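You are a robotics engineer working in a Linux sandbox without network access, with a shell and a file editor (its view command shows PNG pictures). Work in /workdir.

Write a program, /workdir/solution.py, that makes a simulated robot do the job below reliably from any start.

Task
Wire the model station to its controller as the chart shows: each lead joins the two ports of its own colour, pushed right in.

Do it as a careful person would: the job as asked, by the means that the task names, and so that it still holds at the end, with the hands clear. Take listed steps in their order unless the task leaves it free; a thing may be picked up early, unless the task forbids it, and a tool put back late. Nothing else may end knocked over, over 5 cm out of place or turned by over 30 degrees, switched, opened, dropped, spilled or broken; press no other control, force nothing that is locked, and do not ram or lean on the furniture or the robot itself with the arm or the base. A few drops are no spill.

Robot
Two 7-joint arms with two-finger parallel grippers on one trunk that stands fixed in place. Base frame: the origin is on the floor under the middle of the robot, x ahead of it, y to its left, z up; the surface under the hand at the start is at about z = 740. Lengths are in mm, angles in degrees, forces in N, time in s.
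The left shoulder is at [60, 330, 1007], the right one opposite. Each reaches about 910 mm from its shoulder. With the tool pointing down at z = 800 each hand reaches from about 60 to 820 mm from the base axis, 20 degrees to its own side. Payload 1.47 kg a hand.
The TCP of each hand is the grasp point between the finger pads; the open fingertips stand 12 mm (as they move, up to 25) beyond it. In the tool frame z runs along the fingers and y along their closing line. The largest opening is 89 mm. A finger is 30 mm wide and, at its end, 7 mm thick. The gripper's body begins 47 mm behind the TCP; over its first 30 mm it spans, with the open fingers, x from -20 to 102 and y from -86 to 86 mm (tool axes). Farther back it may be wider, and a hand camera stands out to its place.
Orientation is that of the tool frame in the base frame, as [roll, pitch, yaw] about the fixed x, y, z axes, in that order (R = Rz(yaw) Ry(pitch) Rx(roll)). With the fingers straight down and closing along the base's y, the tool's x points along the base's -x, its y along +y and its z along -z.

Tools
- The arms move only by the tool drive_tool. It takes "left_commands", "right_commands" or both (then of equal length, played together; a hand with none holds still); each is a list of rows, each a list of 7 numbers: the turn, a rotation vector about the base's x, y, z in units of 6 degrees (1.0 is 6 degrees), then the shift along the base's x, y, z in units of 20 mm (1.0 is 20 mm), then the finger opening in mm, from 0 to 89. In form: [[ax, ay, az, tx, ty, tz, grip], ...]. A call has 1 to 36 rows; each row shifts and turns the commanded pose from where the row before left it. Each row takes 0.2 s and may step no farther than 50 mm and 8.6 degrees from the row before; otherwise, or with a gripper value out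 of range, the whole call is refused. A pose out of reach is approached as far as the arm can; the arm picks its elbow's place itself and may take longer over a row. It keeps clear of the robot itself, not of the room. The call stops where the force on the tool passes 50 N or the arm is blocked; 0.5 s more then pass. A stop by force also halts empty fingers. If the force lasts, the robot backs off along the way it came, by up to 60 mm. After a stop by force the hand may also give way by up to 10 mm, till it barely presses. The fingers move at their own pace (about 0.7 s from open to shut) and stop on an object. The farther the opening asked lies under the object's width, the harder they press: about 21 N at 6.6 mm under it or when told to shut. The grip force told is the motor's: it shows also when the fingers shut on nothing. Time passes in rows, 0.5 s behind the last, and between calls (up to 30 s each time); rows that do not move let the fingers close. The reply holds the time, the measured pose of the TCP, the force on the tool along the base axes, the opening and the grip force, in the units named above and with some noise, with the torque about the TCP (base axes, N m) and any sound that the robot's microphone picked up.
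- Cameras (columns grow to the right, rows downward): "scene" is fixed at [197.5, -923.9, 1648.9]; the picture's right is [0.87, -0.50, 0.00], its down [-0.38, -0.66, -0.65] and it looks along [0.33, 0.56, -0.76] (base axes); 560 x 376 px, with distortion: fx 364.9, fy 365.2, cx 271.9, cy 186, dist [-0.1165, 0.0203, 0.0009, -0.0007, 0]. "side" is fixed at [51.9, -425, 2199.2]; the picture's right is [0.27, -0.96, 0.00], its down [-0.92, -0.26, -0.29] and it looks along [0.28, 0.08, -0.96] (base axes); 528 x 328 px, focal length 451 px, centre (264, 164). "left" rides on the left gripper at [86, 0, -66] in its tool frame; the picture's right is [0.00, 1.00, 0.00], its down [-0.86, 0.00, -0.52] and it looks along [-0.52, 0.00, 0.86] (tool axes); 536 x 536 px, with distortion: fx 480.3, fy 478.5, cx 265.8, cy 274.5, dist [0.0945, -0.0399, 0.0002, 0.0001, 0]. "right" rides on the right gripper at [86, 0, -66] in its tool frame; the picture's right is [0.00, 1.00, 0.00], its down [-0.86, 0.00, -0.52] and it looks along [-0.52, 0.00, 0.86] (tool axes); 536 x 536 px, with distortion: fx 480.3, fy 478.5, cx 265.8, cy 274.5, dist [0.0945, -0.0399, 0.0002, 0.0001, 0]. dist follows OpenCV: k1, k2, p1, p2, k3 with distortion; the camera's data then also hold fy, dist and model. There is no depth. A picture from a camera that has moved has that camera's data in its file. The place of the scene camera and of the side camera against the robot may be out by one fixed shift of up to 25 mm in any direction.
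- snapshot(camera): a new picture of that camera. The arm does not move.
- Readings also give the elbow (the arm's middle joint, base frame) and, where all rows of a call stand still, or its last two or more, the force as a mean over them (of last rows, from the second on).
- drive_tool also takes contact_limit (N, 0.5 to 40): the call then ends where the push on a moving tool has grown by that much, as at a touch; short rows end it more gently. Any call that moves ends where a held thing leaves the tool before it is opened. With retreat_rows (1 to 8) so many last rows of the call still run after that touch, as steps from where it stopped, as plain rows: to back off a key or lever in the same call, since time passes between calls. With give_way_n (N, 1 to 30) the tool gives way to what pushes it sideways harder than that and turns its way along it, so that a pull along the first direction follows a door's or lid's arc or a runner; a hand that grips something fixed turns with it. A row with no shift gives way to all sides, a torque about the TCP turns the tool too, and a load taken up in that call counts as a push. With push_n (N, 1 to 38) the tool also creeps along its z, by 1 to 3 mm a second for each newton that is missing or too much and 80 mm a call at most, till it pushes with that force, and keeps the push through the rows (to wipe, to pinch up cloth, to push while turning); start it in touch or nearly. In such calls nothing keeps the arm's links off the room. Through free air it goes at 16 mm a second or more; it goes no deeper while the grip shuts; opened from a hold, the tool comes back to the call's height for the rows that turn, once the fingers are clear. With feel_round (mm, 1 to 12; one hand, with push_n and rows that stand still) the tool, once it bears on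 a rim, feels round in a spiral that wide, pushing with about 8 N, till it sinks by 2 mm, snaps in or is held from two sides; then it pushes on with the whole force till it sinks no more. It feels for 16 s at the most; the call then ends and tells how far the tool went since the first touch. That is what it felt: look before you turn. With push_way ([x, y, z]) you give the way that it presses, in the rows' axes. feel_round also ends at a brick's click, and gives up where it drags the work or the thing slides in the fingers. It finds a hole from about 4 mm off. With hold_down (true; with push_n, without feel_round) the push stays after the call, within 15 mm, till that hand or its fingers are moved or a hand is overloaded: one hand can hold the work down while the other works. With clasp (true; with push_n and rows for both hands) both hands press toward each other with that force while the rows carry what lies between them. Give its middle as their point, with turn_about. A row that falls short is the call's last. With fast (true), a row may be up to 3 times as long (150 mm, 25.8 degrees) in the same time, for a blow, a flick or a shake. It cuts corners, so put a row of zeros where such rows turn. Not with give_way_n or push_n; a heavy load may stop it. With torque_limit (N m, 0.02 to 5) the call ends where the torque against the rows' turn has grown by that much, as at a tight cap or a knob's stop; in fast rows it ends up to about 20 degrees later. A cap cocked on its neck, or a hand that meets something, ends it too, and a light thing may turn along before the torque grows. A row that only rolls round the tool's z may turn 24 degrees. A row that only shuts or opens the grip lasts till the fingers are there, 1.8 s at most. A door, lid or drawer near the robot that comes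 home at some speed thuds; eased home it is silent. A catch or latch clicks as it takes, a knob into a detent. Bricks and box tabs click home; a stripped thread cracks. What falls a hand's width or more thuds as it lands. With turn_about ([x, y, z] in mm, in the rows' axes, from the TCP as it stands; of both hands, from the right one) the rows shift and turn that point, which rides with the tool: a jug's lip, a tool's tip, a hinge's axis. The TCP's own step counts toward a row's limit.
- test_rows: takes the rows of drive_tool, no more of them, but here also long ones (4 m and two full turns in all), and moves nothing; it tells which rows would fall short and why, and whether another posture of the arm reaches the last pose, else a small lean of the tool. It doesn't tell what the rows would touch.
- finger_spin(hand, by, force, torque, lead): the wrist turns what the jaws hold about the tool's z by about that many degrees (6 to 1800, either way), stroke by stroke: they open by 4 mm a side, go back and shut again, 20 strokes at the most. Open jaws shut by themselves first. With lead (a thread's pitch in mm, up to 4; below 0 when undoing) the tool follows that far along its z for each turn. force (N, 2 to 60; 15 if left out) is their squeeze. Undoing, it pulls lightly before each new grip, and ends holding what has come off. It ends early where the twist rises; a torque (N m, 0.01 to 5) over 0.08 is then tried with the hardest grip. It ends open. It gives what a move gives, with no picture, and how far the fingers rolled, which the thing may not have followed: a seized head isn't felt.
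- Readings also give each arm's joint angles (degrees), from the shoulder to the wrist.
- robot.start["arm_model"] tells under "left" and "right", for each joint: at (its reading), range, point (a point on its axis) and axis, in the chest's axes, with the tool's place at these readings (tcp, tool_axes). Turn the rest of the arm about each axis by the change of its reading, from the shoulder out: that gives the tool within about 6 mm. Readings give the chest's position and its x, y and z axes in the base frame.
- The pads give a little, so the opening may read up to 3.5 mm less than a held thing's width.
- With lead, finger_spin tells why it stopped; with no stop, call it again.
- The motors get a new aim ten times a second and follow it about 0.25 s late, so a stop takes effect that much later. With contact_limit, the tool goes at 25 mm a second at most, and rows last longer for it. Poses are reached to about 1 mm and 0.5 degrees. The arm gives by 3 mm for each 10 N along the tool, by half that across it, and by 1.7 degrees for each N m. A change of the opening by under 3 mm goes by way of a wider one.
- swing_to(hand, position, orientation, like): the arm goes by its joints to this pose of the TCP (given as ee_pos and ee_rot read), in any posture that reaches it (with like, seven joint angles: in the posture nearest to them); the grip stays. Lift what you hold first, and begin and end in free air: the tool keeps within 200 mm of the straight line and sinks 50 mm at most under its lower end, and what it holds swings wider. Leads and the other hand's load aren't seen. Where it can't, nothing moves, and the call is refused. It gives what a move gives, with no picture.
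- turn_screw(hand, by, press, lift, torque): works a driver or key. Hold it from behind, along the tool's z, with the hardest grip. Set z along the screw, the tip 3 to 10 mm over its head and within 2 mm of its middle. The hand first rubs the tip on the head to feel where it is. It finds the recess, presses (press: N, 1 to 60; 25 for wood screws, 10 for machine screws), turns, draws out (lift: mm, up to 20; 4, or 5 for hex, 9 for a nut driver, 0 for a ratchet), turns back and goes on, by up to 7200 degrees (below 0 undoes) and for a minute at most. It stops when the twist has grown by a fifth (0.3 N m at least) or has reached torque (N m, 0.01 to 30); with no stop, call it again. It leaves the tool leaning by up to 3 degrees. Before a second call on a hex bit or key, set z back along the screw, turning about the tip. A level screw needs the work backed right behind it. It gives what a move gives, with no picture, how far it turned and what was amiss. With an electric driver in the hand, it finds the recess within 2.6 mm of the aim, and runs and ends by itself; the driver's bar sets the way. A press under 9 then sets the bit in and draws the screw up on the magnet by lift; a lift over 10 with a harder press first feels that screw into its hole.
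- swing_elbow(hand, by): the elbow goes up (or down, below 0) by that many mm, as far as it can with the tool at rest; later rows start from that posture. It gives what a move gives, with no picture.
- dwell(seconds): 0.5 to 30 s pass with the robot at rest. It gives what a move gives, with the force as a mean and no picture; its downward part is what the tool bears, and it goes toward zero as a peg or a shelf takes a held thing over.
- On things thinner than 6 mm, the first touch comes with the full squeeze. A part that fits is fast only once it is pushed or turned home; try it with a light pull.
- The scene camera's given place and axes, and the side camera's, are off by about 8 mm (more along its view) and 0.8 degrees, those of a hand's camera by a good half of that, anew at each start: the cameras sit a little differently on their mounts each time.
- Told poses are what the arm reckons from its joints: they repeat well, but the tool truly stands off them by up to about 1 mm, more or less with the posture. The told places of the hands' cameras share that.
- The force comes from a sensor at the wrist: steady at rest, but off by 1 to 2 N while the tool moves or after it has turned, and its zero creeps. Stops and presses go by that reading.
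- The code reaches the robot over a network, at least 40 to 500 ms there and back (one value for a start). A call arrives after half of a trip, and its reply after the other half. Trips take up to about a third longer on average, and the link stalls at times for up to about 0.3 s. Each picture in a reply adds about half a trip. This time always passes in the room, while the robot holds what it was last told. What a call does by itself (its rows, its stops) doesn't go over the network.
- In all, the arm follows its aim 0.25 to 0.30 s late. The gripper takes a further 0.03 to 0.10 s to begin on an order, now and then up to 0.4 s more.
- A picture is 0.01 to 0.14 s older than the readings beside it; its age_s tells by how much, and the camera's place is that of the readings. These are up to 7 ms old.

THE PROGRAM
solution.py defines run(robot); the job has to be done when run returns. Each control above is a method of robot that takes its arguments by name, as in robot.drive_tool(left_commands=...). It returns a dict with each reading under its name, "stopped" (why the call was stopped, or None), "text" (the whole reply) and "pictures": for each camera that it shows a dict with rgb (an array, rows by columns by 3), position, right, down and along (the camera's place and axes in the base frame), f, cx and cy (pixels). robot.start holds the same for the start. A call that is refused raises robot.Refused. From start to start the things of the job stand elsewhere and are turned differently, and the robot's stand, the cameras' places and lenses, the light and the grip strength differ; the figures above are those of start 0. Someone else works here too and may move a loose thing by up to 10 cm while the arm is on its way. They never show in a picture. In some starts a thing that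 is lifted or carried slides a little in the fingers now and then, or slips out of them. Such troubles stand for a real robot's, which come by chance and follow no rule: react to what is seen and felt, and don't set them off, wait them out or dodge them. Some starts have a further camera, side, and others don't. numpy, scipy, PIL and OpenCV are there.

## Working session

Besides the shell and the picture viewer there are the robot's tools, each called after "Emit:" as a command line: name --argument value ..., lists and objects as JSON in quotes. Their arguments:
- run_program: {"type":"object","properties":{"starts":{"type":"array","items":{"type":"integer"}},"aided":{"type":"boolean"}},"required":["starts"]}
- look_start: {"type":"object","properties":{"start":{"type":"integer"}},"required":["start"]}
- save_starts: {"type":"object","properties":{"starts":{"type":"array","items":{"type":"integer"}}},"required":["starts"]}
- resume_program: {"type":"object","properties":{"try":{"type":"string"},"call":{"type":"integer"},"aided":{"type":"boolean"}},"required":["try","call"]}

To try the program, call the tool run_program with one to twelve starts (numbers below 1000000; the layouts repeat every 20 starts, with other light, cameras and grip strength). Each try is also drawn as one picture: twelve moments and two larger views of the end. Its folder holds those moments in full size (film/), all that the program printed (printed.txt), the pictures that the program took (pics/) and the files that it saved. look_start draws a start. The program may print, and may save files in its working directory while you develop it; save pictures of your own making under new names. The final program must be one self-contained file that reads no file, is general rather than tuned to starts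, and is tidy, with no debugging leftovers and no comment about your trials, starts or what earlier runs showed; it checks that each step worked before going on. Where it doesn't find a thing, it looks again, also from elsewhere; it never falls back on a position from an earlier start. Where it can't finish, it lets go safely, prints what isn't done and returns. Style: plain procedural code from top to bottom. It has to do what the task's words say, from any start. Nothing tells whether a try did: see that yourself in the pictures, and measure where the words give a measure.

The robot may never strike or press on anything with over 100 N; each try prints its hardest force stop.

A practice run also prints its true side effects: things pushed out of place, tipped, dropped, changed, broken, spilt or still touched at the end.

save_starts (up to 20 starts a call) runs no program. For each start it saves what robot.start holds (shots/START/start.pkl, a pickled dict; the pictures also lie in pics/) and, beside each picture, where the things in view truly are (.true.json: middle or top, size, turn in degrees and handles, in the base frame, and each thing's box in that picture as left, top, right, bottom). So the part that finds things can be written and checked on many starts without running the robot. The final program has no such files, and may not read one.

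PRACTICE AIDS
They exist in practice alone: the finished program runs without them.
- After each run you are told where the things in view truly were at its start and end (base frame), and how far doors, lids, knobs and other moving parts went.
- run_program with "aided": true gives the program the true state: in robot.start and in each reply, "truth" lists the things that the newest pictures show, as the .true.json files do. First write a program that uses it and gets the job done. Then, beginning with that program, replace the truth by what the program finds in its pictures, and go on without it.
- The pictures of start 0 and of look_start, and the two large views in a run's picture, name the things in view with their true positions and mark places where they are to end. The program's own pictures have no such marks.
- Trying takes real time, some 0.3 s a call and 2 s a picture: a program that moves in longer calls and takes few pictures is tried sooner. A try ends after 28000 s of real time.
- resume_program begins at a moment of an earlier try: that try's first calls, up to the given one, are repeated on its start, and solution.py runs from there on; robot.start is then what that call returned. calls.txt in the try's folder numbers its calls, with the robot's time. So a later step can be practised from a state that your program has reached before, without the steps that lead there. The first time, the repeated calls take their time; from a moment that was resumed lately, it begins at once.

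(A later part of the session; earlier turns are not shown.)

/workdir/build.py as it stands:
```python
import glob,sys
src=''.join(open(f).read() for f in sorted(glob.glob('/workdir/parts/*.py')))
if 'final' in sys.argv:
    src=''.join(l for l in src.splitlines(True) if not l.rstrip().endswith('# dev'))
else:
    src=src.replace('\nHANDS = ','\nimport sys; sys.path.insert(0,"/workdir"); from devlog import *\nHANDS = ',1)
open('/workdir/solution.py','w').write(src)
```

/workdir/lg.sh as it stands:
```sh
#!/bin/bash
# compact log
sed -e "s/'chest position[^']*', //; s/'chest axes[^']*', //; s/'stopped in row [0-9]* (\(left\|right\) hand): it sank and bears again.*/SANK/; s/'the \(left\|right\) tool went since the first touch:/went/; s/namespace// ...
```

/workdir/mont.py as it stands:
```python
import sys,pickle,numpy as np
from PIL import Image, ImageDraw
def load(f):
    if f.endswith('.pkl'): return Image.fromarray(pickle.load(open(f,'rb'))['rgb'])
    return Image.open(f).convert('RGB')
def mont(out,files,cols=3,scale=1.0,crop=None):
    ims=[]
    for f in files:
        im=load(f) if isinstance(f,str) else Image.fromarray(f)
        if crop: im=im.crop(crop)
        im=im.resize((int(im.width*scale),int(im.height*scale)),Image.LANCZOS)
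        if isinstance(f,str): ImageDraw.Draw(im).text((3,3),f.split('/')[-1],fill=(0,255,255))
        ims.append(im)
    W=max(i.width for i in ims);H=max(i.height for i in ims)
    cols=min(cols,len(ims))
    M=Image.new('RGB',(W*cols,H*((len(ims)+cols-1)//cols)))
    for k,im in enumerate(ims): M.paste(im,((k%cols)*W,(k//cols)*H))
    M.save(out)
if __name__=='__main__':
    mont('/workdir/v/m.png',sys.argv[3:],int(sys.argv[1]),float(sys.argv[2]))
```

```bash
cd /workdir && python3 build.py && python3 -c "import ast;ast.parse(open('solution.py').read())" && cp -r parts parts_v3
```

```text
(no output)
```

Emit:
run_program --starts '[21,25,28,30,24,27,33,37]'

```text
start 21: the program ran to its end; ended at 709 s after 348 calls; force stops 0; side effects: none; picture: runs/009_start21/film.png
truly, at the start (base frame, mm): yellow lead middle [592.0, 200.0, 742.0]; yellow plug middle [743.0, 187.0, 746.0], turned 72.0 degrees; yellow plug middle [731.0, 149.0, 746.0], turned 73.0 degrees; red lead middle [255.0, -91.0, 744.0]; red plug middle [225.0, 58.0, 746.0], turned 179.0 degrees; red plug middle [265.0, 57.0, 746.0], turned 179.0 degrees; blue lead middle [333.0, -84.0, 743.0]; blue plug middle [309.0, 65.0, 746.0], turned 177.0 degrees; blue plug middle [349.0, 63.0, 746.0], turned 177.0 degrees; white lead middle [350.0, -32.0, 743.0]; white plug middle [392.0, 113.0, 746.0], turned 154.0 degrees; white plug middle [428.0, 95.0, 746.0], turned 154.0 degrees; black lead middle [656.0, 392.0, 740.0]; black plug middle [800.0, 350.0, 746.0], turned 64.0 degrees; black plug middle [783.0, 314.0, 746.0], turned 64.0 degrees; green lead middle [750.0, 136.0, 742.0]
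truly, at the end (base frame, mm): yellow lead middle [409.0, -259.0, 764.0]; yellow plug middle [493.0, -441.0, 781.0], turned -87.0 degrees; yellow plug middle [499.0, -75.0, 781.0], turned 88.0 degrees; red lead middle [439.0, -173.0, 775.0]; red plug middle [495.0, -349.0, 781.0], turned 87.0 degrees; red plug middle [501.0, 17.0, 781.0], turned 88.0 degrees; blue lead middle [426.0, -337.0, 767.0]; blue plug middle [497.0, -213.0, 781.0], turned 90.0 degrees; blue plug middle [492.0, -487.0, 781.0], turned -91.0 degrees; white lead middle [437.0, -349.0, 761.0]; white plug middle [491.0, -533.0, 781.0], turned 87.0 degrees; white plug middle [498.0, -167.0, 781.0], turned 88.0 degrees; black lead middle [398.0, -168.0, 761.0]; black plug middle [500.0, -29.0, 781.0], turned -91.0 degrees; black plug middle [495.0, -303.0, 781.0], turned -91.0 degrees; green lead middle [387.0, -253.0, 765.0]
All six leads are plugged in.

start 25: the program ran to its end; ended at 659 s after 349 calls; force stops 0; side effects: none; picture: runs/009_start25/film.png
truly, at the start (base frame, mm): yellow lead middle [594.0, 218.0, 743.0]; yellow plug middle [734.0, 163.0, 746.0], turned 56.0 degrees; yellow plug middle [712.0, 130.0, 746.0], turned 56.0 degrees; red lead middle [269.0, -92.0, 744.0]; red plug middle [228.0, 53.0, 746.0], turned -176.0 degrees; red plug middle [268.0, 56.0, 746.0], turned -176.0 degrees; blue lead middle [332.0, -72.0, 743.0]; blue plug middle [305.0, 76.0, 746.0], turned 177.0 degrees; blue plug middle [345.0, 75.0, 746.0], turned 177.0 degrees; white lead middle [440.0, -30.0, 742.0]; white plug middle [429.0, 120.0, 746.0], turned 171.0 degrees; white plug middle [468.0, 115.0, 746.0], turned 171.0 degrees; black lead middle [623.0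, 323.0, 742.0]; black plug middle [770.0, 356.0, 746.0], turned 94.0 degrees; black plug middle [773.0, 317.0, 746.0], turned 94.0 degrees; green lead middle [746.0, 68.0, 742.0]
truly, at the end (base frame, mm): yellow lead middle [417.0, -281.0, 767.0]; yellow plug middle [511.0, -460.0, 781.0], turned -88.0 degrees; yellow plug middle [506.0, -94.0, 781.0], turned 90.0 degrees; red lead middle [440.0, -193.0, 762.0]; red plug middle [510.0, -368.0, 781.0], turned 39.0 degrees; red plug middle [505.0, -2.0, 781.0], turned 90.0 degrees; blue lead middle [415.0, -335.0, 761.0]; blue plug middle [512.0, -506.0, 781.0], turned -76.0 degrees; blue plug middle [508.0, -232.0, 781.0], turned 91.0 degrees; white lead middle [406.0, -363.0, 752.0]; white plug middle [512.0, -552.0, 781.0], turned 89.0 degrees; white plug middle [507.0, -186.0, 781.0], turned 90.0 degrees; black lead middle [420.0, -193.0, 766.0]; black plug middle [505.0, -48.0, 781.0], turned -89.0 degrees; black plug middle [509.0, -322.0, 781.0], turned 91.0 degrees; green lead middle [426.0, -245.0, 773.0]
All six leads are plugged in.

start 28: the program ran to its end; ended at 1294 s after 667 calls; force stops 0; side effects: none; picture: runs/009_start28/film.png
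truly, at the start (base frame, mm): yellow lead middle [624.0, 76.0, 744.0]; yellow plug middle [763.0, 19.0, 746.0], turned 60.0 degrees; yellow plug middle [744.0, -15.0, 746.0], turned 60.0 degrees; red lead middle [230.0, -235.0, 742.0]; red plug middle [216.0, -85.0, 746.0], turned 173.0 degrees; red plug middle [256.0, -89.0, 746.0], turned 173.0 degrees; blue lead middle [336.0, -240.0, 744.0]; blue plug middle [303.0, -94.0, 746.0], turned -178.0 degrees; blue plug middle [342.0, -92.0, 746.0], turned -178.0 degrees; white lead middle [399.0, -181.0, 742.0]; white plug middle [387.0, -30.0, 746.0], turned 171.0 degrees; white plug middle [426.0, -36.0, 746.0], turned 171.0 degrees; black lead middle [585.0, 73.0, 744.0]; black plug middle [727.0, 123.0, 746.0], turned 99.0 degrees; black plug middle [734.0, 84.0, 746.0], turned 99.0 degrees; green lead middle [686.0, 69.0, 744.0]
truly, at the end (base frame, mm): yellow lead middle [398.0, -496.0, 759.0]; yellow plug middle [510.0, -671.0, 781.0], turned 90.0 degrees; yellow plug middle [501.0, -305.0, 781.0], turned 91.0 degrees; red lead middle [425.0, -401.0, 766.0]; red plug middle [507.0, -579.0, 781.0], turned 89.0 degrees; red plug middle [498.0, -213.0, 781.0], turned 90.0 degrees; blue lead middle [408.0, -578.0, 753.0]; blue plug middle [511.0, -717.0, 781.0], turned 87.0 degrees; blue plug middle [504.0, -443.0, 781.0], turned 89.0 degrees; white lead middle [436.0, -582.0, 767.0]; white plug middle [512.0, -763.0, 781.0], turned -89.0 degrees; white plug middle [503.0, -397.0, 781.0], turned 91.0 degrees; black lead middle [393.0, -400.0, 765.0]; black plug middle [499.0, -259.0, 781.0], turned 91.0 degrees; black plug middle [369.0, -343.0, 749.0], turned -13.0 degrees; green lead middle [397.0,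 -465.0, 755.0]
Not plugged in: black at the station

start 30: the program ran to its end; ended at 612 s after 344 calls; force stops 0; side effects: none; picture: runs/009_start30/film.png
truly, at the start (base frame, mm): yellow lead middle [698.0, 3.0, 742.0]; yellow plug middle [849.0, 4.0, 746.0], turned 78.0 degrees; yellow plug middle [841.0, -35.0, 746.0], turned 78.0 degrees; red lead middle [230.0, -193.0, 742.0]; red plug middle [223.0, -43.0, 746.0], turned 170.0 degrees; red plug middle [262.0, -49.0, 746.0], turned 170.0 degrees; blue lead middle [334.0, -198.0, 743.0]; blue plug middle [306.0, -50.0, 746.0], turned 178.0 degrees; blue plug middle [346.0, -51.0, 746.0], turned 178.0 degrees; white lead middle [373.0, -185.0, 743.0]; white plug middle [391.0, -36.0, 746.0], turned 161.0 degrees; white plug middle [429.0, -48.0, 746.0], turned 162.0 degrees; black lead middle [780.0, 319.0, 717.0]; black plug middle [904.0, 257.0, 746.0], turned -125.0 degrees; black plug middle [879.0, 224.0, 746.0], turned 52.0 degrees; green lead middle [604.0, 88.0, 742.0]
truly, at the end (base frame, mm): yellow lead middle [421.0, -426.0, 768.0]; yellow plug middle [506.0, -610.0, 781.0], turned -83.0 degrees; yellow plug middle [498.0, -244.0, 781.0], turned 91.0 degrees; red lead middle [434.0, -340.0, 766.0]; red plug middle [504.0, -518.0, 781.0], turned -74.0 degrees; red plug middle [496.0, -152.0, 781.0], turned 90.0 degrees; blue lead middle [422.0, -534.0, 760.0]; blue plug middle [508.0, -656.0, 781.0], turned 94.0 degrees; blue plug middle [501.0, -382.0, 781.0], turned -92.0 degrees; white lead middle [407.0, -520.0, 755.0]; white plug middle [509.0, -702.0, 781.0], turned -72.0 degrees; white plug middle [500.0, -336.0, 781.0], turned 91.0 degrees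; black lead middle [410.0, -340.0, 767.0]; black plug middle [497.0, -198.0, 781.0], turned -88.0 degrees; black plug middle [503.0, -472.0, 781.0], turned -89.0 degrees; green lead middle [398.0, -431.0, 756.0]
All six leads are plugged in.

start 24: the program ran to its end; ended at 624 s after 338 calls; force stops 0; side effects: none; picture: runs/009_start24/film.png
truly, at the start (base frame, mm): yellow lead middle [583.0, -10.0, 743.0]; yellow plug middle [734.0, -18.0, 746.0], turned 74.0 degrees; yellow plug middle [723.0, -57.0, 746.0], turned 74.0 degrees; red lead middle [320.0, -125.0, 745.0]; red plug middle [266.0, 13.0, 746.0], turned -154.0 degrees; blue lead middle [341.0, -134.0, 744.0]; blue plug middle [308.0, 13.0, 746.0], turned -180.0 degrees; blue plug middle [348.0, 14.0, 746.0], turned -180.0 degrees; white lead middle [417.0, -150.0, 742.0]; white plug middle [389.0, -1.0, 746.0], turned 178.0 degrees; white plug middle [429.0, -2.0, 746.0], turned 178.0 degrees; black lead middle [692.0, 265.0, 742.0]; black plug middle [842.0, 282.0, 746.0], turned 84.0 degrees; black plug middle [838.0, 242.0, 746.0], turned 84.0 degrees; green lead middle [670.0, 58.0, 743.0]; green plug middle [790.0, 147.0, 746.0], turned 118.0 degrees
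truly, at the end (base frame, mm): yellow lead middle [404.0, -397.0, 766.0]; yellow plug middle [493.0, -584.0, 781.0], turned -90.0 degrees; yellow plug middle [497.0, -218.0, 781.0], turned 89.0 degrees; red lead middle [430.0, -316.0, 766.0]; red plug middle [494.0, -492.0, 781.0], turned 88.0 degrees; blue lead middle [394.0, -489.0, 766.0]; blue plug middle [492.0, -630.0, 781.0], turned -90.0 degrees; blue plug middle [495.0, -356.0, 781.0], turned 89.0 degrees; white lead middle [393.0, -480.0, 758.0]; white plug middle [492.0, -676.0, 781.0], turned 88.0 degrees; white plug middle [496.0, -310.0, 781.0], turned 89.0 degrees; black lead middle [395.0, -308.0, 757.0]; black plug middle [497.0, -172.0, 781.0], turned -92.0 degrees; black plug middle [494.0, -446.0, 781.0], turned -94.0 degrees; green lead middle [384.0, -388.0, 769.0]; green plug middle [493.0, -538.0, 781.0], turned 87.0 degrees
All six leads are plugged in.

start 27: the program ran to its end; ended at 614 s after 341 calls; force stops 0; side effects: none; picture: runs/009_start27/film.png
truly, at the start (base frame, mm): yellow lead middle [726.0, -16.0, 742.0]; yellow plug middle [845.0, 76.0, 746.0], turned 115.0 degrees; yellow plug middle [862.0, 40.0, 746.0], turned 115.0 degrees; red lead middle [296.0, -197.0, 744.0]; red plug middle [236.0, -59.0, 746.0], turned -165.0 degrees; red plug middle [274.0, -48.0, 746.0], turned -165.0 degrees; blue lead middle [327.0, -188.0, 743.0]; blue plug middle [310.0, -38.0, 746.0], turned 178.0 degrees; blue plug middle [350.0, -39.0, 746.0], turned 178.0 degrees; white lead middle [380.0, -123.0, 743.0]; white plug middle [434.0, 18.0, 746.0], turned 150.0 degrees; white plug middle [469.0, -1.0, 746.0], turned 150.0 degrees; black lead middle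 [592.0, 175.0, 742.0]; black plug middle [735.0, 223.0, 746.0], turned 96.0 degrees; black plug middle [739.0, 184.0, 746.0], turned 96.0 degrees; green lead middle [688.0, 153.0, 743.0]
truly, at the end (base frame, mm): yellow lead middle [417.0, -412.0, 767.0]; yellow plug middle [510.0, -234.0, 781.0], turned -90.0 degrees; yellow plug middle [514.0, -600.0, 781.0], turned 91.0 degrees; red lead middle [441.0, -332.0, 758.0]; red plug middle [513.0, -508.0, 781.0], turned -88.0 degrees; red plug middle [509.0, -142.0, 781.0], turned 88.0 degrees; blue lead middle [420.0, -460.0, 752.0]; blue plug middle [514.0, -646.0, 781.0], turned 90.0 degrees; blue plug middle [512.0, -372.0, 781.0], turned 90.0 degrees; white lead middle [444.0, -246.0, 748.0]; white plug middle [453.0, -93.0, 746.0], turned -1.0 degrees; white plug middle [468.0, -105.0, 746.0], turned -17.0 degrees; black lead middle [405.0, -327.0, 760.0]; black plug middle [513.0, -462.0, 781.0], turned -89.0 degrees; black plug middle [510.0, -188.0, 781.0], turned 91.0 degrees; green lead middle [398.0, -409.0, 769.0]
Not plugged in: white at the controller, white at the station

start 33: the program ran to its end; ended at 770 s after 355 calls; force stops 0; side effects: none; picture: runs/009_start33/film.png
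truly, at the start (base frame, mm): yellow lead middle [659.0, 81.0, 742.0]; yellow plug middle [801.0, 132.0, 746.0], turned 97.0 degrees; yellow plug middle [806.0, 93.0, 746.0], turned 97.0 degrees; red lead middle [276.0, -42.0, 744.0]; red plug middle [217.0, 96.0, 746.0], turned -167.0 degrees; red plug middle [256.0, 106.0, 746.0], turned -167.0 degrees; blue lead middle [342.0, -74.0, 742.0]; blue plug middle [308.0, 72.0, 746.0], turned -178.0 degrees; blue plug middle [348.0, 74.0, 746.0], turned -178.0 degrees; white lead middle [453.0, -33.0, 747.0]; white plug middle [394.0, 106.0, 746.0], turned -169.0 degrees; white plug middle [433.0, 114.0, 746.0], turned -169.0 degrees; black lead middle [720.0, 420.0, 716.0]; black plug middle [848.0, 372.0, 746.0], turned -117.0 degrees; black plug middle [829.0, 335.0, 746.0], turned 61.0 degrees; green lead middle [744.0, 266.0, 742.0]
truly, at the end (base frame, mm): yellow lead middle [415.0, -315.0, 770.0]; yellow plug middle [499.0, -132.0, 781.0], turned -90.0 degrees; yellow plug middle [509.0, -498.0, 781.0], turned 95.0 degrees; red lead middle [435.0, -232.0, 767.0]; red plug middle [506.0, -406.0, 781.0], turned -61.0 degrees; red plug middle [496.0, -40.0, 781.0], turned 89.0 degrees; blue lead middle [445.0, -367.0, 771.0]; blue plug middle [510.0, -544.0, 781.0], turned -88.0 degrees; blue plug middle [502.0, -270.0, 781.0], turned 88.0 degrees; white lead middle [404.0, -402.0, 754.0]; white plug middle [511.0, -590.0, 781.0], turned -86.0 degrees; white plug middle [501.0, -224.0, 781.0], turned 91.0 degrees; black lead middle [406.0, -238.0, 775.0]; black plug middle [497.0, -86.0, 781.0], turned -89.0 degrees; black plug middle [505.0, -360.0, 781.0], turned -89.0 degrees; green lead middle [391.0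, -318.0, 767.0]
All six leads are plugged in.

start 37: the program ran to its end; ended at 755 s after 393 calls; force stops 0; side effects: none; picture: runs/009_start37/film.png
truly, at the start (base frame, mm): yellow lead middle [634.0, 90.0, 742.0]; yellow plug middle [785.0, 91.0, 746.0], turned 77.0 degrees; yellow plug middle [777.0, 52.0, 746.0], turned 78.0 degrees; red lead middle [235.0, -74.0, 742.0]; red plug middle [238.0, 77.0, 746.0], turned 166.0 degrees; red plug middle [276.0, 68.0, 746.0], turned 166.0 degrees; blue lead middle [343.0, -70.0, 742.0]; blue plug middle [311.0, 77.0, 746.0], turned 179.0 degrees; blue plug middle [351.0, 77.0, 746.0], turned 180.0 degrees; white lead middle [445.0, -99.0, 745.0]; white plug middle [400.0, 45.0, 746.0], turned -175.0 degrees; white plug middle [440.0, 49.0, 746.0], turned -175.0 degrees; black lead middle [706.0, 408.0, 731.0]; black plug middle [844.0, 357.0, 746.0], turned -118.0 degrees; black plug middle [824.0, 321.0, 746.0], turned 61.0 degrees; green lead middle [667.0, 264.0, 742.0]
truly, at the end (base frame, mm): yellow lead middle [406.0, -321.0, 764.0]; yellow plug middle [489.0, -503.0, 781.0], turned -90.0 degrees; yellow plug middle [500.0, -137.0, 781.0], turned 87.0 degrees; red lead middle [433.0, -236.0, 768.0]; red plug middle [492.0, -411.0, 781.0], turned -75.0 degrees; red plug middle [503.0, -45.0, 781.0], turned 87.0 degrees; blue lead middle [384.0, -405.0, 768.0]; blue plug middle [488.0, -549.0, 781.0], turned -87.0 degrees; blue plug middle [496.0, -275.0, 781.0], turned 88.0 degrees; white lead middle [393.0, -400.0, 763.0]; white plug middle [487.0, -595.0, 781.0], turned 87.0 degrees; white plug middle [497.0, -229.0, 781.0], turned 88.0 degrees; black lead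 middle [411.0, -261.0, 770.0]; black plug middle [493.0, -365.0, 781.0], turned -92.0 degrees; black plug middle [502.0, -91.0, 781.0], turned 88.0 degrees; green lead middle [386.0, -314.0, 768.0]
All six leads are plugged in.
```

```bash
cd /workdir && ./lg.sh runs/009_start27 170 | grep -v -E "ready|pull|port offset|shut|down " | head -120
```

```text
11|18 survey 12 [ 4.2 -1.  -6.2 -0.1  0.1 -0.1]
11|18 ports [ 4.1 -1.  -6.2 -0.1  0.2 -0.1] 0.5 {('controller', 'red'): [519.8, -142.5, 779.6], ('controller', 'black'): [520.2, -188.7, 779.8], ('controller', 'yellow'):
18|29 left [-1.5 -1.2 -6.5 -0.  -0.1 -0.1] [-1.1 -0.4 -6.9  0.5 -0.2 -0.1]
20|33 chart 25
23|38 search right [('red', 2, [(236, -62, 106, 0.94, 0), (274, -52, 107, 0.93, 0)]), ('white', 3, [(436, 14, 62, 0.92, 0), (470, -4, 63, 0.91, 0)]), ('blue', 3, [(350, -
23|38 === round red 0 0
23|38 plan ('controller', 'red') [274.5 -51.5 746. ] 107.0 (hand='left', start=107.0, end=0.49290924128081315)
26|45 close [([236.0, -58.5], 106.0, 0.94, 0, 30), ([274.0, -48.0], 108.0, 0.93, 0, 30)]
36|70 feel 16 short -0.4 [24.3  1.9  0.6] -0.5 True  [7.2, 1.1, 1.4] it sank and bears again, or is held from
40|76 plan ('station', 'red') [236.5 -62.  746. ] 106.0 (hand='right', start=106.0, end=0.49290924128081315)
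43|82 close [([232.5, -58.5], 101.0, 0.93, 0, 30)]
53|101 feel 16 short 0.1 [23.9  0.4  0.8] -0.1 True  [7.1, 0.0, 1.2]  it sank and bears again, or is held fro
60|109 search right [('white', 4, [(448, 5, 62, 0.92, 0), (485, -12, 60, 0.91, 0)]), ('blue', 3, [(310, -42, 89, 0.92, 0), (362, -58, 116, 0.91, 0)])]
60|109 === round blue 0 0
60|109 plan ('controller', 'blue') [362.5 -57.5 746. ] 116.0 (hand='right', start=116.0, end=0.49290924128081315)
62|111 close [([309.0, -38.5], 89.0, 0.93, 0, 30), ([361.5, -53.5], 117.0, 0.9, 0, 30)]
72|131 feel 16 short -0.7 [24.7  0.6  0.8] 0.1 True  [6.5, 0.1, 1.0]  it sank and bears again, or is held fro
76|135 plan ('station', 'blue') [310.5 -41.5 746. ] 89.0 (hand='right', start=89.0, end=0.49290924128081315)
79|139 close [([312.5, -36.0], 107.0, 0.9, 0, 30)]
79|139 plan ('station', 'blue') [312.5 -36.  746. ] 107.0 (hand='right', start=107.0, end=0.49290924128081315)
81|140 close [([312.0, -36.5], 107.0, 0.91, 0, 30)]
91|161 feel 16 short -0.6 [24.6  0.5  0.6] -1.1 True  [7.0, -0.1, 1.4]  it sank and bears again, or is held fro
98|169 search right [('white', 1, [(453, -96, 88, 0.9, 2), (469, -107, 73, 0.82, 2)])]
98|169 === round white 0 0
98|169 plan ('controller', 'white') [ 469. -107.  746.] 73.0 None
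100|170 search right [('white', 1, [(469, -106, 74, 0.86, 2), (453, -94, 88, 0.79, 2)])]
100|170 === round white 1 1
100|170 plan ('controller', 'white') [ 469. -106.  746.] 74.0 None
102|172 search right [('white', 1, [(453, -96, 88, 0.91, 2), (469, -108, 73, 0.83, 2)])]
102|172 === round white 2 2
102|172 take white (spot=namespace(place=array([ 426.9, -306.8,  746. ]), heading=78.55705843708566, opening=24, end=1, distance=179.40038373613302), hand='right', windin
109|181 search right [('white', 1, [(469, -107, 73, 0.87, 2), (452, -95, 88, 0.8, 2)])]
109|181 === round white 3 0
109|181 plan ('controller', 'white') [ 469. -107.  746.] 73.0 None
111|182 search right [('white', 1, [(469, -106, 74, 0.86, 2), (453, -94, 88, 0.8, 2)])]
111|182 === round white 4 1
111|182 plan ('controller', 'white') [ 469. -106.  746.] 74.0 None
113|184 search right []
117|190 search left [('black', 2, [(735, 223, 7, 0.9, 0)]), ('yellow', 1, [(844, 76, 25, 0.93, 0), (862, 40, 27, 0.91, 0)]), ('green', 1, [(832, 200, 7, 0.91, 0), (836, 1
117|190 === round yellow 0 0
117|190 take yellow (spot=namespace(place=array([624.2, -56.2, 746. ]), heading=94.00114623262375, opening=24, end=0, distance=241.62632809759089), hand='left', winding=2
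123|202    >> drive_tool ["stopped in row 8 (left hand): the force on the tool changed by as much as was asked
123|204 touch [ 1.1 -0.1  0.4] (place=array([626.4, -53. , 746. ]), heading=90.0, opening=24)
125|206 cable 1.9
138|244 laid True 1.9
144|255 search right [('yellow', 1, [(388, -60, 94, 0.93, 0), (324, -28, 98, 0.92, 0)])]
144|255 === round yellow 1 0
144|255 plan ('controller', 'yellow') [388.  -60.5 746. ] 94.0 (hand='right', start=94.0, end=0.49290924128081315)
146|257 close [([387.0, -58.5], 95.0, 0.93, 0, 30), ([323.0, -26.5], 98.0, 0.92, 0, 30)]
156|278 feel 16 short -0.9 [24.9  0.6 -0.4] -1.4 True  [7.0, 0.1, 1.3]  it sank and bears again, or is held fro
160|282 plan ('station', 'yellow') [323.5 -28.5 746. ] 98.0 (hand='right', start=98.0, end=0.49290924128081315)
163|287 close [([323.0, -27.0], 99.0, 0.91, 0, 30)]
173|305 feel 16 short -0.8 [24.8  0.3 -0.5] -0.7 True  [6.9, 0.0, 1.3]  it sank and bears again, or is held fro
180|313 search right []
184|319 search left [('black', 2, [(733, 222, 7, 0.9, 0)]), ('green', 1, [(829, 198, 7, 0.92, 0), (834, 160, 9, 0.91, 0)])]
184|319 === round green 0 0
184|319 take green (spot=namespace(place=array([599.4, 105.5, 746. ]), heading=-23.258742814104835, opening=24, end=1, distance=219.23514449958077), hand='right', winding
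191|332    >> drive_tool ["stopped in row 8 (right hand): the force on the tool changed by as much as was asked
191|334 touch [ 0.  -0.1  0.9] (place=array([599.6, 107.6, 746. ]), heading=156.05818555616048, opening=24)
193|336 cable 2.8
206|374 laid True 2.8
212|385 search right [('green', 1, [(321, -14, 94, 0.92, 0), (408, -78, 79, 0.91, 0)])]
212|385 === round green 1 0
212|385 plan ('controller', 'green') [408.5 -78.5 746. ] 79.0 (hand='right', start=79.0, end=0.49290924128081315)
214|387 close [([320.0, -11.5], 94.0, 0.93, 0, 30), ([407.5, -76.5], 79.0, 0.9, 0, 30)]
224|407 feel 16 short 0.1 [23.9  0.4 -0.6] -0.9 True  [7.3, -0.1, 1.4]  it sank and bears again, or is held fro
228|412 plan ('station', 'green') [321.  -14.5 746. ] 94.0 (hand='right', start=94.0, end=0.49290924128081315)
231|417 close [([320.0, -13.0], 95.0, 0.92, 0, 30)]
241|436 feel 16 short 1.0 [22.9  0.2  0.4] -0.7 True  [7.3, 0.0, 1.6]  it sank and bears again, or is held fro
248|444 search right []
251|450 search left [('black', 3, [(734, 222, 7, 0.89, 0), (738, 183, 9, 0.86, 0)])]
251|450 === round black 0 0
251|450 take black (spot=namespace(place=array([482.9, 152.1, 746. ]), heading=99.63809432432582, opening=24, end=0, distance=254.16543863380383), hand='left', winding=99
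257|458    >> drive_tool ["stopped in row 7 (left hand): the force on the tool changed by as much as was asked
257|461 touch [ 1.1 -0.4  0.5] (place=array([485.8, 151.2, 746. ]), heading=97.16070341620065, opening=24)
259|462 cable 2.5
271|499 laid True 2.5
277|510 search right [('black', 2, [(338, -36, 89, 0.92, 0), (388, -46, 87, 0.91, 0)])]
277|510 === round black 1 0
277|510 plan ('controller', 'black') [388.  -46.5 746. ] 87.0 (hand='left', start=87.0, end=0.49290924128081315)
281|517 close [([337.5, -34.0], 89.0, 0.93, 0, 30), ([388.0, -44.0], 87.0, 0.9, 0, 30)]
290|535 feel 16 short -0.8 [24.8  0.3  0.9] -1.0 True  [7.0, -0.3, 1.3] it sank and bears again, or is held from
294|540 plan ('station', 'black') [337.5 -36.5 746. ] 89.0 (hand='right', start=89.0, end=0.49290924128081315)
297|545 close [([336.0, -35.0], 89.0, 0.92, 0, 30)]
307|564 feel 16 short 2.1 [21.9  0.5 -0.2] -0.4 True  [6.7, 0.1, 1.0]  it sank and bears again, or is held fro
314|573 search right [('white', 4, [(469, -106, 74, 0.86, 2), (453, -94, 88, 0.81, 2)])]
314|573 === round white 5 2
316|575 search right [('white', 5, [(453, -96, 88, 0.89, 2), (469, -108, 73, 0.83, 2)])]
316|575 === round white 6 0
316|575 plan ('controller', 'white') [ 469.  -107.5  746. ] 73.0 None
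318|577 search right [('white', 5, [(470, -106, 73, 0.84, 2), (453, -94, 89, 0.81, 2)])]
318|577 === round white 7 1
318|577 plan ('controller', 'white') [ 469.5 -105.5  746. ] 73.0 None
320|580 search right [('white', 4, [(469, -108, 73, 0.87, 2), (453, -96, 88, 0.79, 2)])]
320|580 === round white 8 2
322|582 search right [('white', 5, [(469, -107, 73, 0.86, 2), (453, -95, 88, 0.79, 2)])]
322|582 === round white 9 0
322|582 plan ('controller', 'white') [ 469. -107.  746.] 73.0 None
324|584 search right [('white', 5, [(469, -106, 74, 0.85, 2), (453, -94, 88, 0.81, 2)])]
324|584 === round white 10 1
324|584 plan ('controller', 'white') [ 469. -106.  746.] 74.0 None
326|587 search right [('white', 4, [(469, -107, 74, 0.86, 2), (453, -95, 88, 0.81, 2)])]
326|587 === round white 11 2
328|589 search right [('white', 5, [(469, -106, 74, 0.87, 2), (453, -94, 88, 0.8, 2)])]
328|589 === round white 12 0
328|589 plan ('controller', 'white') [ 469.  -106.5  746. ] 74.0 None
330|591 search right [('white', 4, [(469, -106, 74, 0.86, 2), (453, -94, 88, 0.79, 2)])]
330|591 === round white 13 1
330|591 plan ('controller', 'white') [ 469.  -105.5  746. ] 74.0 None
332|592 search right [('white', 4, [(453, -97, 88, 0.91, 2), (469, -108, 73, 0.82, 2)])]
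332|592 === round white 14 2
340|610 review False 0.0 21
340|610     ('controller', 'black') True [70. 67.]
340|610     ('controller', 'white') False [99.]
340|610     ('station', 'black') True [71. 71.]
340|610     ('station', 'red') True [61.]
340|610     ('station', 'green') True [60. 62.]
340|610     ('station', 'yellow') True [61.]
340|610     ('station', 'blue') True [69. 58.]
340|610     ('station', 'white') False [100.]
```

View /workdir/runs/009_start27/film.png

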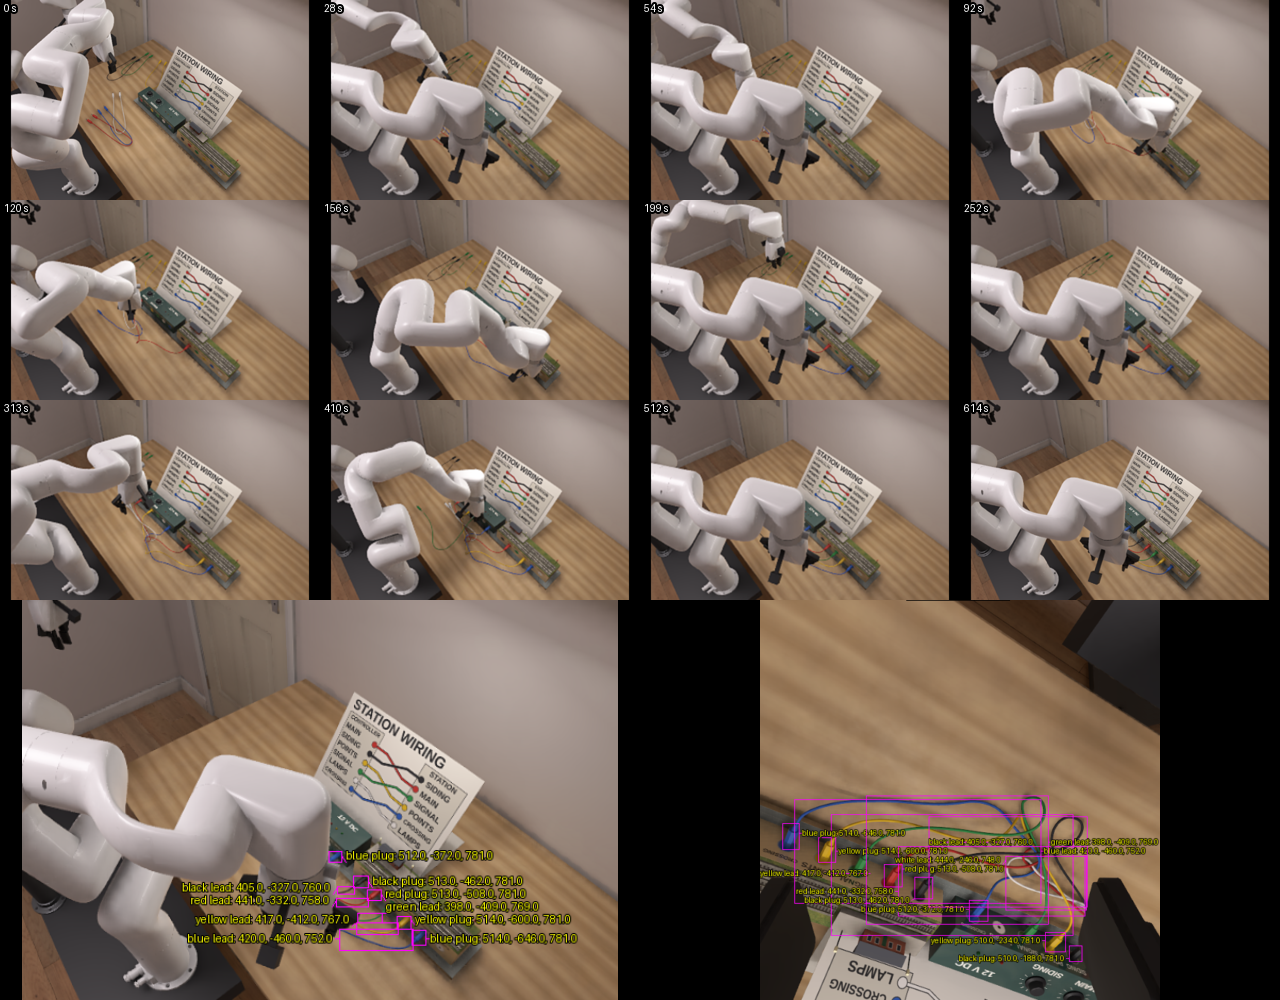

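```bash
cd /workdir && ls runs/009_start27 | grep '^s.*png' | tr '\n' ' ' && python3 mont.py 3 0.9 runs/009_start27/s023.png runs/009_start27/s060.png runs/009_start27/s079.png runs/009_start27/s098.png runs/009_start27/s10[5-8].png runs/009_start27/t10[5-8].png; grep -n "take white" runs/009_start27/log.txt | cut -c1-900
```

```text
s003.png s005.png s007.png s009.png s011.png s014.png s016.png s018.png s020.png s023.png s026.png s033.png s043.png s050.png s060.png s062.png s069.png s079.png s081.png s088.png s098.png s100.png s102.png s106.png s109.png s111.png s113.png s117.png s121.png s144.png s146.png s153.png s163.png s170.png s180.png s184.png s189.png s212.png s214.png s221.png s231.png s238.png s248.png s251.png s255.png s277.png s281.png s287.png s297.png s304.png s314.png s316.png s318.png s320.png s322.png s324.png s326.png s328.png s330.png s332.png s334.png s336.png s338.png s340.png 51:102|172 take white namespace(spot=namespace(place=array([ 426.9, -306.8,  746. ]), heading=78.55705843708566, opening=24, end=1, distance=179.40038373613302), hand='right', winding=78.55705843708563, tilt=0.0) namespace(top=array([ 426.9, -306.8, 1190. ]), heading=180.4929092412808, path=[array([ 352.5,  126. , 1190. ]), array([ 353.2,   46. , 1040. ]), array([ 354.2,  -73.9, 1040. ]), array([ 356.1, -293.9,  775. ])])
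```

View /workdir/v/m.png

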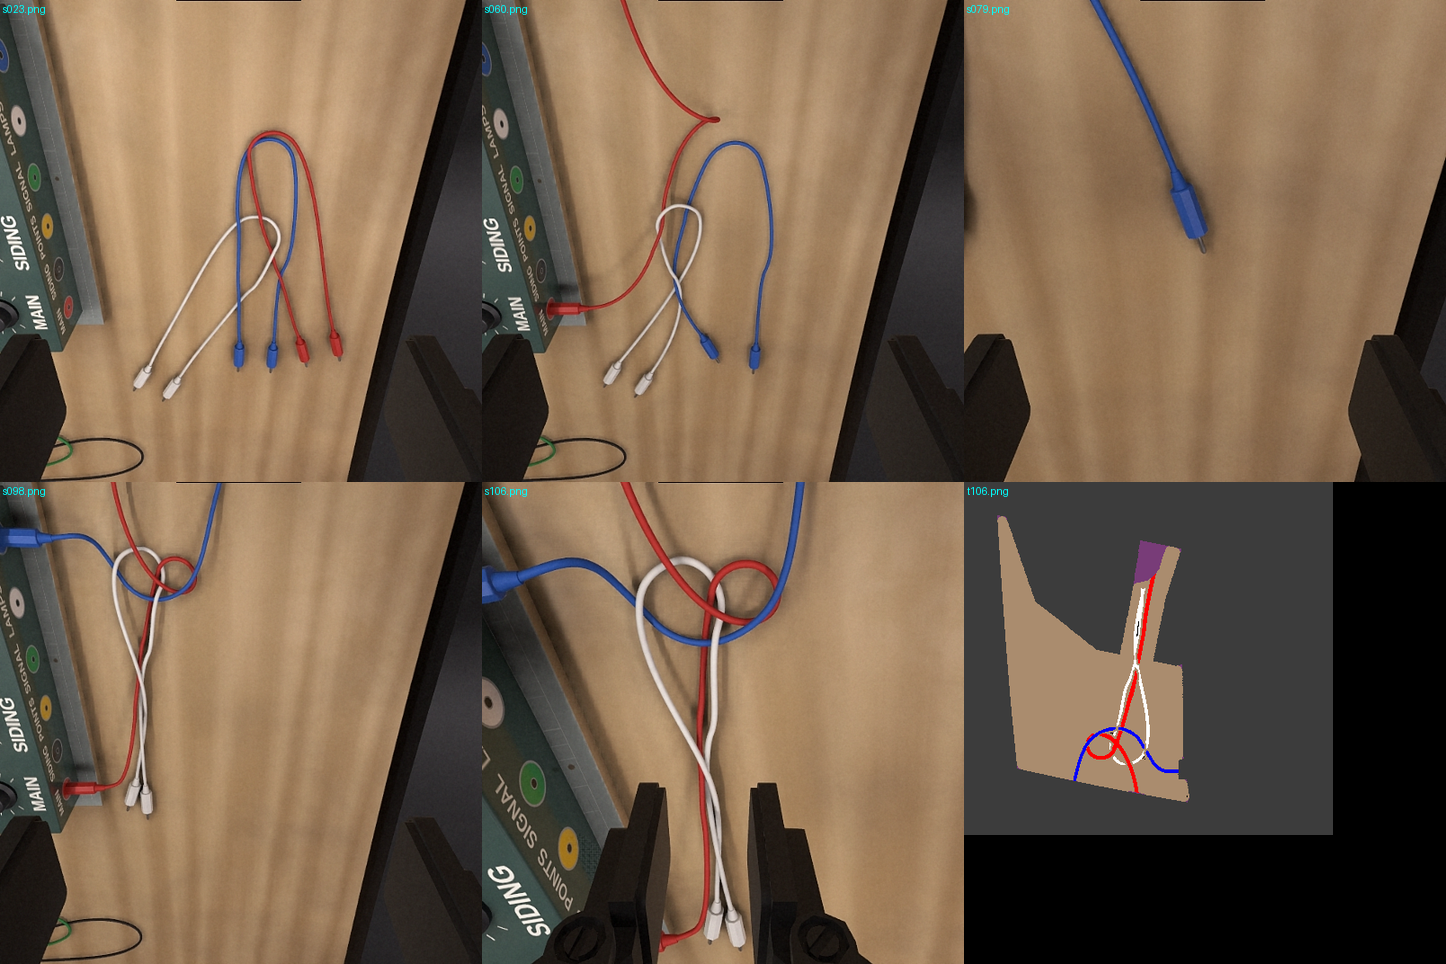

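```bash
cd /workdir && ./lg.sh runs/009_start28 210 | grep -v -E "ready|pull|port offset|shut|down |>>" | sed -n '28,130p' | cut -c1-190
```

```text
114|192 plan ('station', 'red') [216.5 -84.5 746. ] 84.0 (hand='right', start=84.0, end=1.4110025113233746)
117|199 close [([215.5, -84.0], 85.0, 0.93, 0, 30)]
127|217 feel 16 short -1.3 [25.3  0.4  0.5] -0.8 True  [6.9, 0.4, 1.3]  it sank and bears again, or is held fro
134|225 search right []
138|231 search left [('black', 4, [(729, 124, 9, 0.88, 0), (736, 84, 11, 0.88, 1)]), ('yellow', 5, [(764, 19, -29, 0.95, 0), (746, -16, -27, 0.93, 0)]), ('green', 3, [(836, 104, 5, 0.91, 0),
138|231 === round green 0 0
138|231 take green (spot=namespace(place=array([683.9,  96.5, 746. ]), heading=1.900094441131813, opening=14, end=0, distance=126.96526627896343), hand='left', winding=1.900094441131813, til
144|240 touch [0.  0.5 0.8] (place=array([683.2,  97.1, 746. ]), heading=-177.09792211874182, opening=14)
146|242 cable 2.8
158|280 laid True 2.8
164|290 search right [('green', 2, [(297, -199, 91, 0.92, 0)])]
168|297 search left [('black', 3, [(713, 142, 0, 0.9, 0), (502, 114, 20, 0.85, 0)]), ('yellow', 2, [(542, 68, -18, 0.93, 2), (540, 88, 6, 0.83, 2)]), ('green', 2, [(297, -199, 91, 0.92, 0)])
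168|297 === round black 0 0
168|297 take black (spot=namespace(place=array([444.9, -13.5, 746. ]), heading=-17.5962319088502, opening=24, end=1, distance=269.7525656177469), hand='left', winding=-17.5962319088502, tilt
174|306 touch [-0.4  0.2  0.5] (place=array([445.5,  -6.4, 746. ]), heading=163.35447015296407, opening=24)
176|308 cable 2.0
188|342 laid True 2.0
194|351 search right [('green', 3, [(298, -198, 93, 0.91, 0)])]
198|358 search left [('yellow', 3, [(533, 24, -23, 0.93, 2), (548, 46, 0, 0.9, 2)]), ('green', 3, [(298, -198, 93, 0.91, 0)])]
198|358 === round yellow 0 0
198|358 take yellow (spot=namespace(place=array([354.9, -47.9, 746. ]), heading=47.13193021157701, opening=24, end=0, distance=303.4038027678682), hand='left', winding=47.131930211577014, ti
204|368 touch [-0.1  0.2  0.5] (place=array([350.7, -47. , 746. ]), heading=50.05157591837269, opening=24)
206|370 cable 2.0
218|406 laid True 1.7
224|417 search right [('black', 7, [(366, -106, 89, 0.88, 1)]), ('yellow', 1, [(306, -34, 94, 0.94, 0), (256, -130, 68, 0.92, 0)]), ('green', 4, [(364, -40, -153, 0.86, 0), (291, -192, 131, 
224|417 === round yellow 1 0
224|417 plan ('controller', 'yellow') [306.5 -33.5 746. ] 94.0 (hand='right', start=94.0, end=1.4110025113233746)
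226|419 close [([306.5, -34.0], 93.0, 0.91, 0, 30)]
236|438 feel 16 short -2.1 [26.1  0.4 -0.9] -0.6 True  [7.4, 0.1, 1.2]  it sank and bears again, or is held fro
240|442 plan ('station', 'yellow') [ 256.5 -130.5  746. ] 68.0 (hand='right', start=68.0, end=1.4110025113233746)
243|447 close [([263.5, -132.0], 90.0, 0.93, 0, 30)]
243|447 plan ('station', 'yellow') [ 263.5 -132.   746. ] 90.0 (hand='right', start=90.0, end=1.4110025113233746)
245|448 close [([263.5, -132.5], 90.0, 0.93, 0, 30)]
255|466 feel 16 short -0.4 [24.4  0.4 -0.3] -0.1 True  [6.5, 0.1, 0.9]  it sank and bears again, or is held fro
262|473 search right [('black', 7, [(366, -106, 90, 0.9, 1)]), ('green', 2, [(292, -193, 132, 0.89, 0), (364, -40, -153, 0.87, 0)])]
262|473 === round green 1 0
262|473 plan ('controller', 'green') [363.5 -40.5 746. ] -153.0 (hand='right', start=207.0, end=361.4110025113234)
264|476 close [([361.0, -41.5], -159.0, 0.89, 0, 30)]
274|495 feel 16 short -0.7 [24.7  1.  -0.8] 0.2 True  [6.2, 0.1, 0.3]  it sank and bears again, or is held fro
278|499 plan ('station', 'green') [ 291.5 -193.   746. ] 132.0 (hand='right', start=132.0, end=1.4110025113233746)
281|506 close [([276.0, -205.5], 148.0, 0.89, 0, 30)]
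281|506 plan ('station', 'green') [ 276.  -205.5  746. ] 148.0 (hand='right', start=148.0, end=1.4110025113233746)
283|508 close [([276.0, -205.5], 148.0, 0.89, 0, 30)]
293|534 feel 16 short -1.7 [25.7 -0.4 -0.1] -2.9 True  [8.3, -0.7, 2.4]  it sank and bears again, or is held fro
300|542 search right [('black', 1, [(410, -258, 81, 0.93, 1), (379, -348, 93, 0.83, 1)])]
300|542 === round black 1 0
300|542 plan ('controller', 'black') [ 409.5 -258.   746. ] 81.0 (hand='right', start=81.0, end=1.4110025113233746)
302|544 close [([409.0, -257.5], 81.0, 0.92, 1, 20)]
312|565 feel 16 short -1.7 [25.7  0.9  0.8] -1.4 True  [7.4, 0.4, 1.3]  it sank and bears again, or is held fro
316|569 plan ('station', 'black') [ 379.  -347.5  746. ] 93.0 (hand='right', start=93.0, end=1.4110025113233746)
319|573 close [([371.0, -341.0], 80.0, 0.82, 0, 24)]
319|573 plan ('station', 'black') [ 371. -341.  746.] 80.0 (hand='right', start=80.0, end=1.4110025113233746)
321|574 close [([372.0, -341.5], 84.0, 0.83, 0, 24)]
331|599 feel 16 short 5.5 [18.5 -2.7  5.1] -0.9 False  [5.5, -2.1, 5.3]  it sank and bears again, or is held fro
332|616 feel 20 short 5.4 [18.7 -2.8  5.2] -1.3 False  [0.2, -0.1, 0.0] 
342|633 search right []
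346|638 search left []
349|643 search right []
351|647 search right []
354|654 search left []
357|663 search right []
357|663 === round black 0 0
357|663 take black (spot=namespace(place=array([ 399.4, -601.2,  746. ]), heading=301.49103412412757, opening=24, end=0, distance=45), hand='right', winding=301.49103412412757, tilt=0.0) nam
364|678 search right []
367|682 search left []
370|687 search right []
372|691 search right []
375|697 search left []
378|706 search right []
378|706 === round black 1 0
378|706 take black (spot=namespace(place=array([ 398. , -599.6,  746. ]), heading=301.3456538271607, opening=24, end=0, distance=45), hand='right', winding=301.3456538271607, tilt=0.0) names
385|718 search right []
388|723 search left []
391|728 search right []
393|732 search right []
396|739 search left []
399|748 search right []
399|748 === round black 2 0
399|748 take black (spot=namespace(place=array([ 402.4, -604.5,  746. ]), heading=298.67950934633245, opening=24, end=0, distance=45), hand='right', winding=298.67950934633245, tilt=0.0) nam
406|762 search right []
409|767 search left []
412|772 search right []
414|776 search right []
416|779 REFUSED swing_to it found no way there; nothing moved {'position': array([ 441.,  116., 1080.]), 'like': array([ -76.,   22.,  118.,  106.,  -19.,   84., -163.])}
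419|783 search left []
422|793 search right []
422|793 === round black 3 0
422|793 take black (spot=namespace(place=array([ 397.4, -596.7,  746. ]), heading=304.95279414171847, opening=24, end=0, distance=45), hand='right', winding=304.95279414171847, tilt=0.0) nam
429|807 search right []
432|812 search left []
435|818 search right []
437|822 search right []
440|829 search left []
443|838 search right []
443|838 === round black 4 0
443|838 take black (spot=namespace(place=array([ 396.2, -596.4,  746. ]), heading=302.791555551703, opening=24, end=0, distance=45), hand='right', winding=302.791555551703, tilt=0.0) namespa
450|850 search right []
453|855 search left []
456|861 search right []
458|865 search right []
461|872 search left []
464|881 search right []
464|881 === round black 5 0
```

```bash
cd /workdir && R=runs/009_start28; python3 mont.py 4 0.7 $R/s138.png $R/s164.png $R/s168.png $R/s194.png $R/s224.png $R/s262.png $R/s300.png $R/s321.png $R/s328.png $R/s342.png $R/t342.png $R/s351.png; ./lg.sh $R 200 | sed -n '/^321|/,/^342|/p'
```

```text
321|574 close [([372.0, -341.5], 84.0, 0.83, 0, 24)]
323|578 down [ 0.5 -0.2  0.4] 24 0
324|579 shut 12.3 [0.2 0.2 0.1]
328|583 port offset [-0.   0.2  0. ]
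330|586 ready [-0.1  0.1  0.1] 12.3
331|599 feel 16 short 5.5 [18.5 -2.7  5.1] -0.9 False  [5.5, -2.1, 5.3]  it sank and bears again, or is held fro
332|616 feel 20 short 5.4 [18.7 -2.8  5.2] -1.3 False  [0.2, -0.1, 0.0] 
342|633 search right []
```

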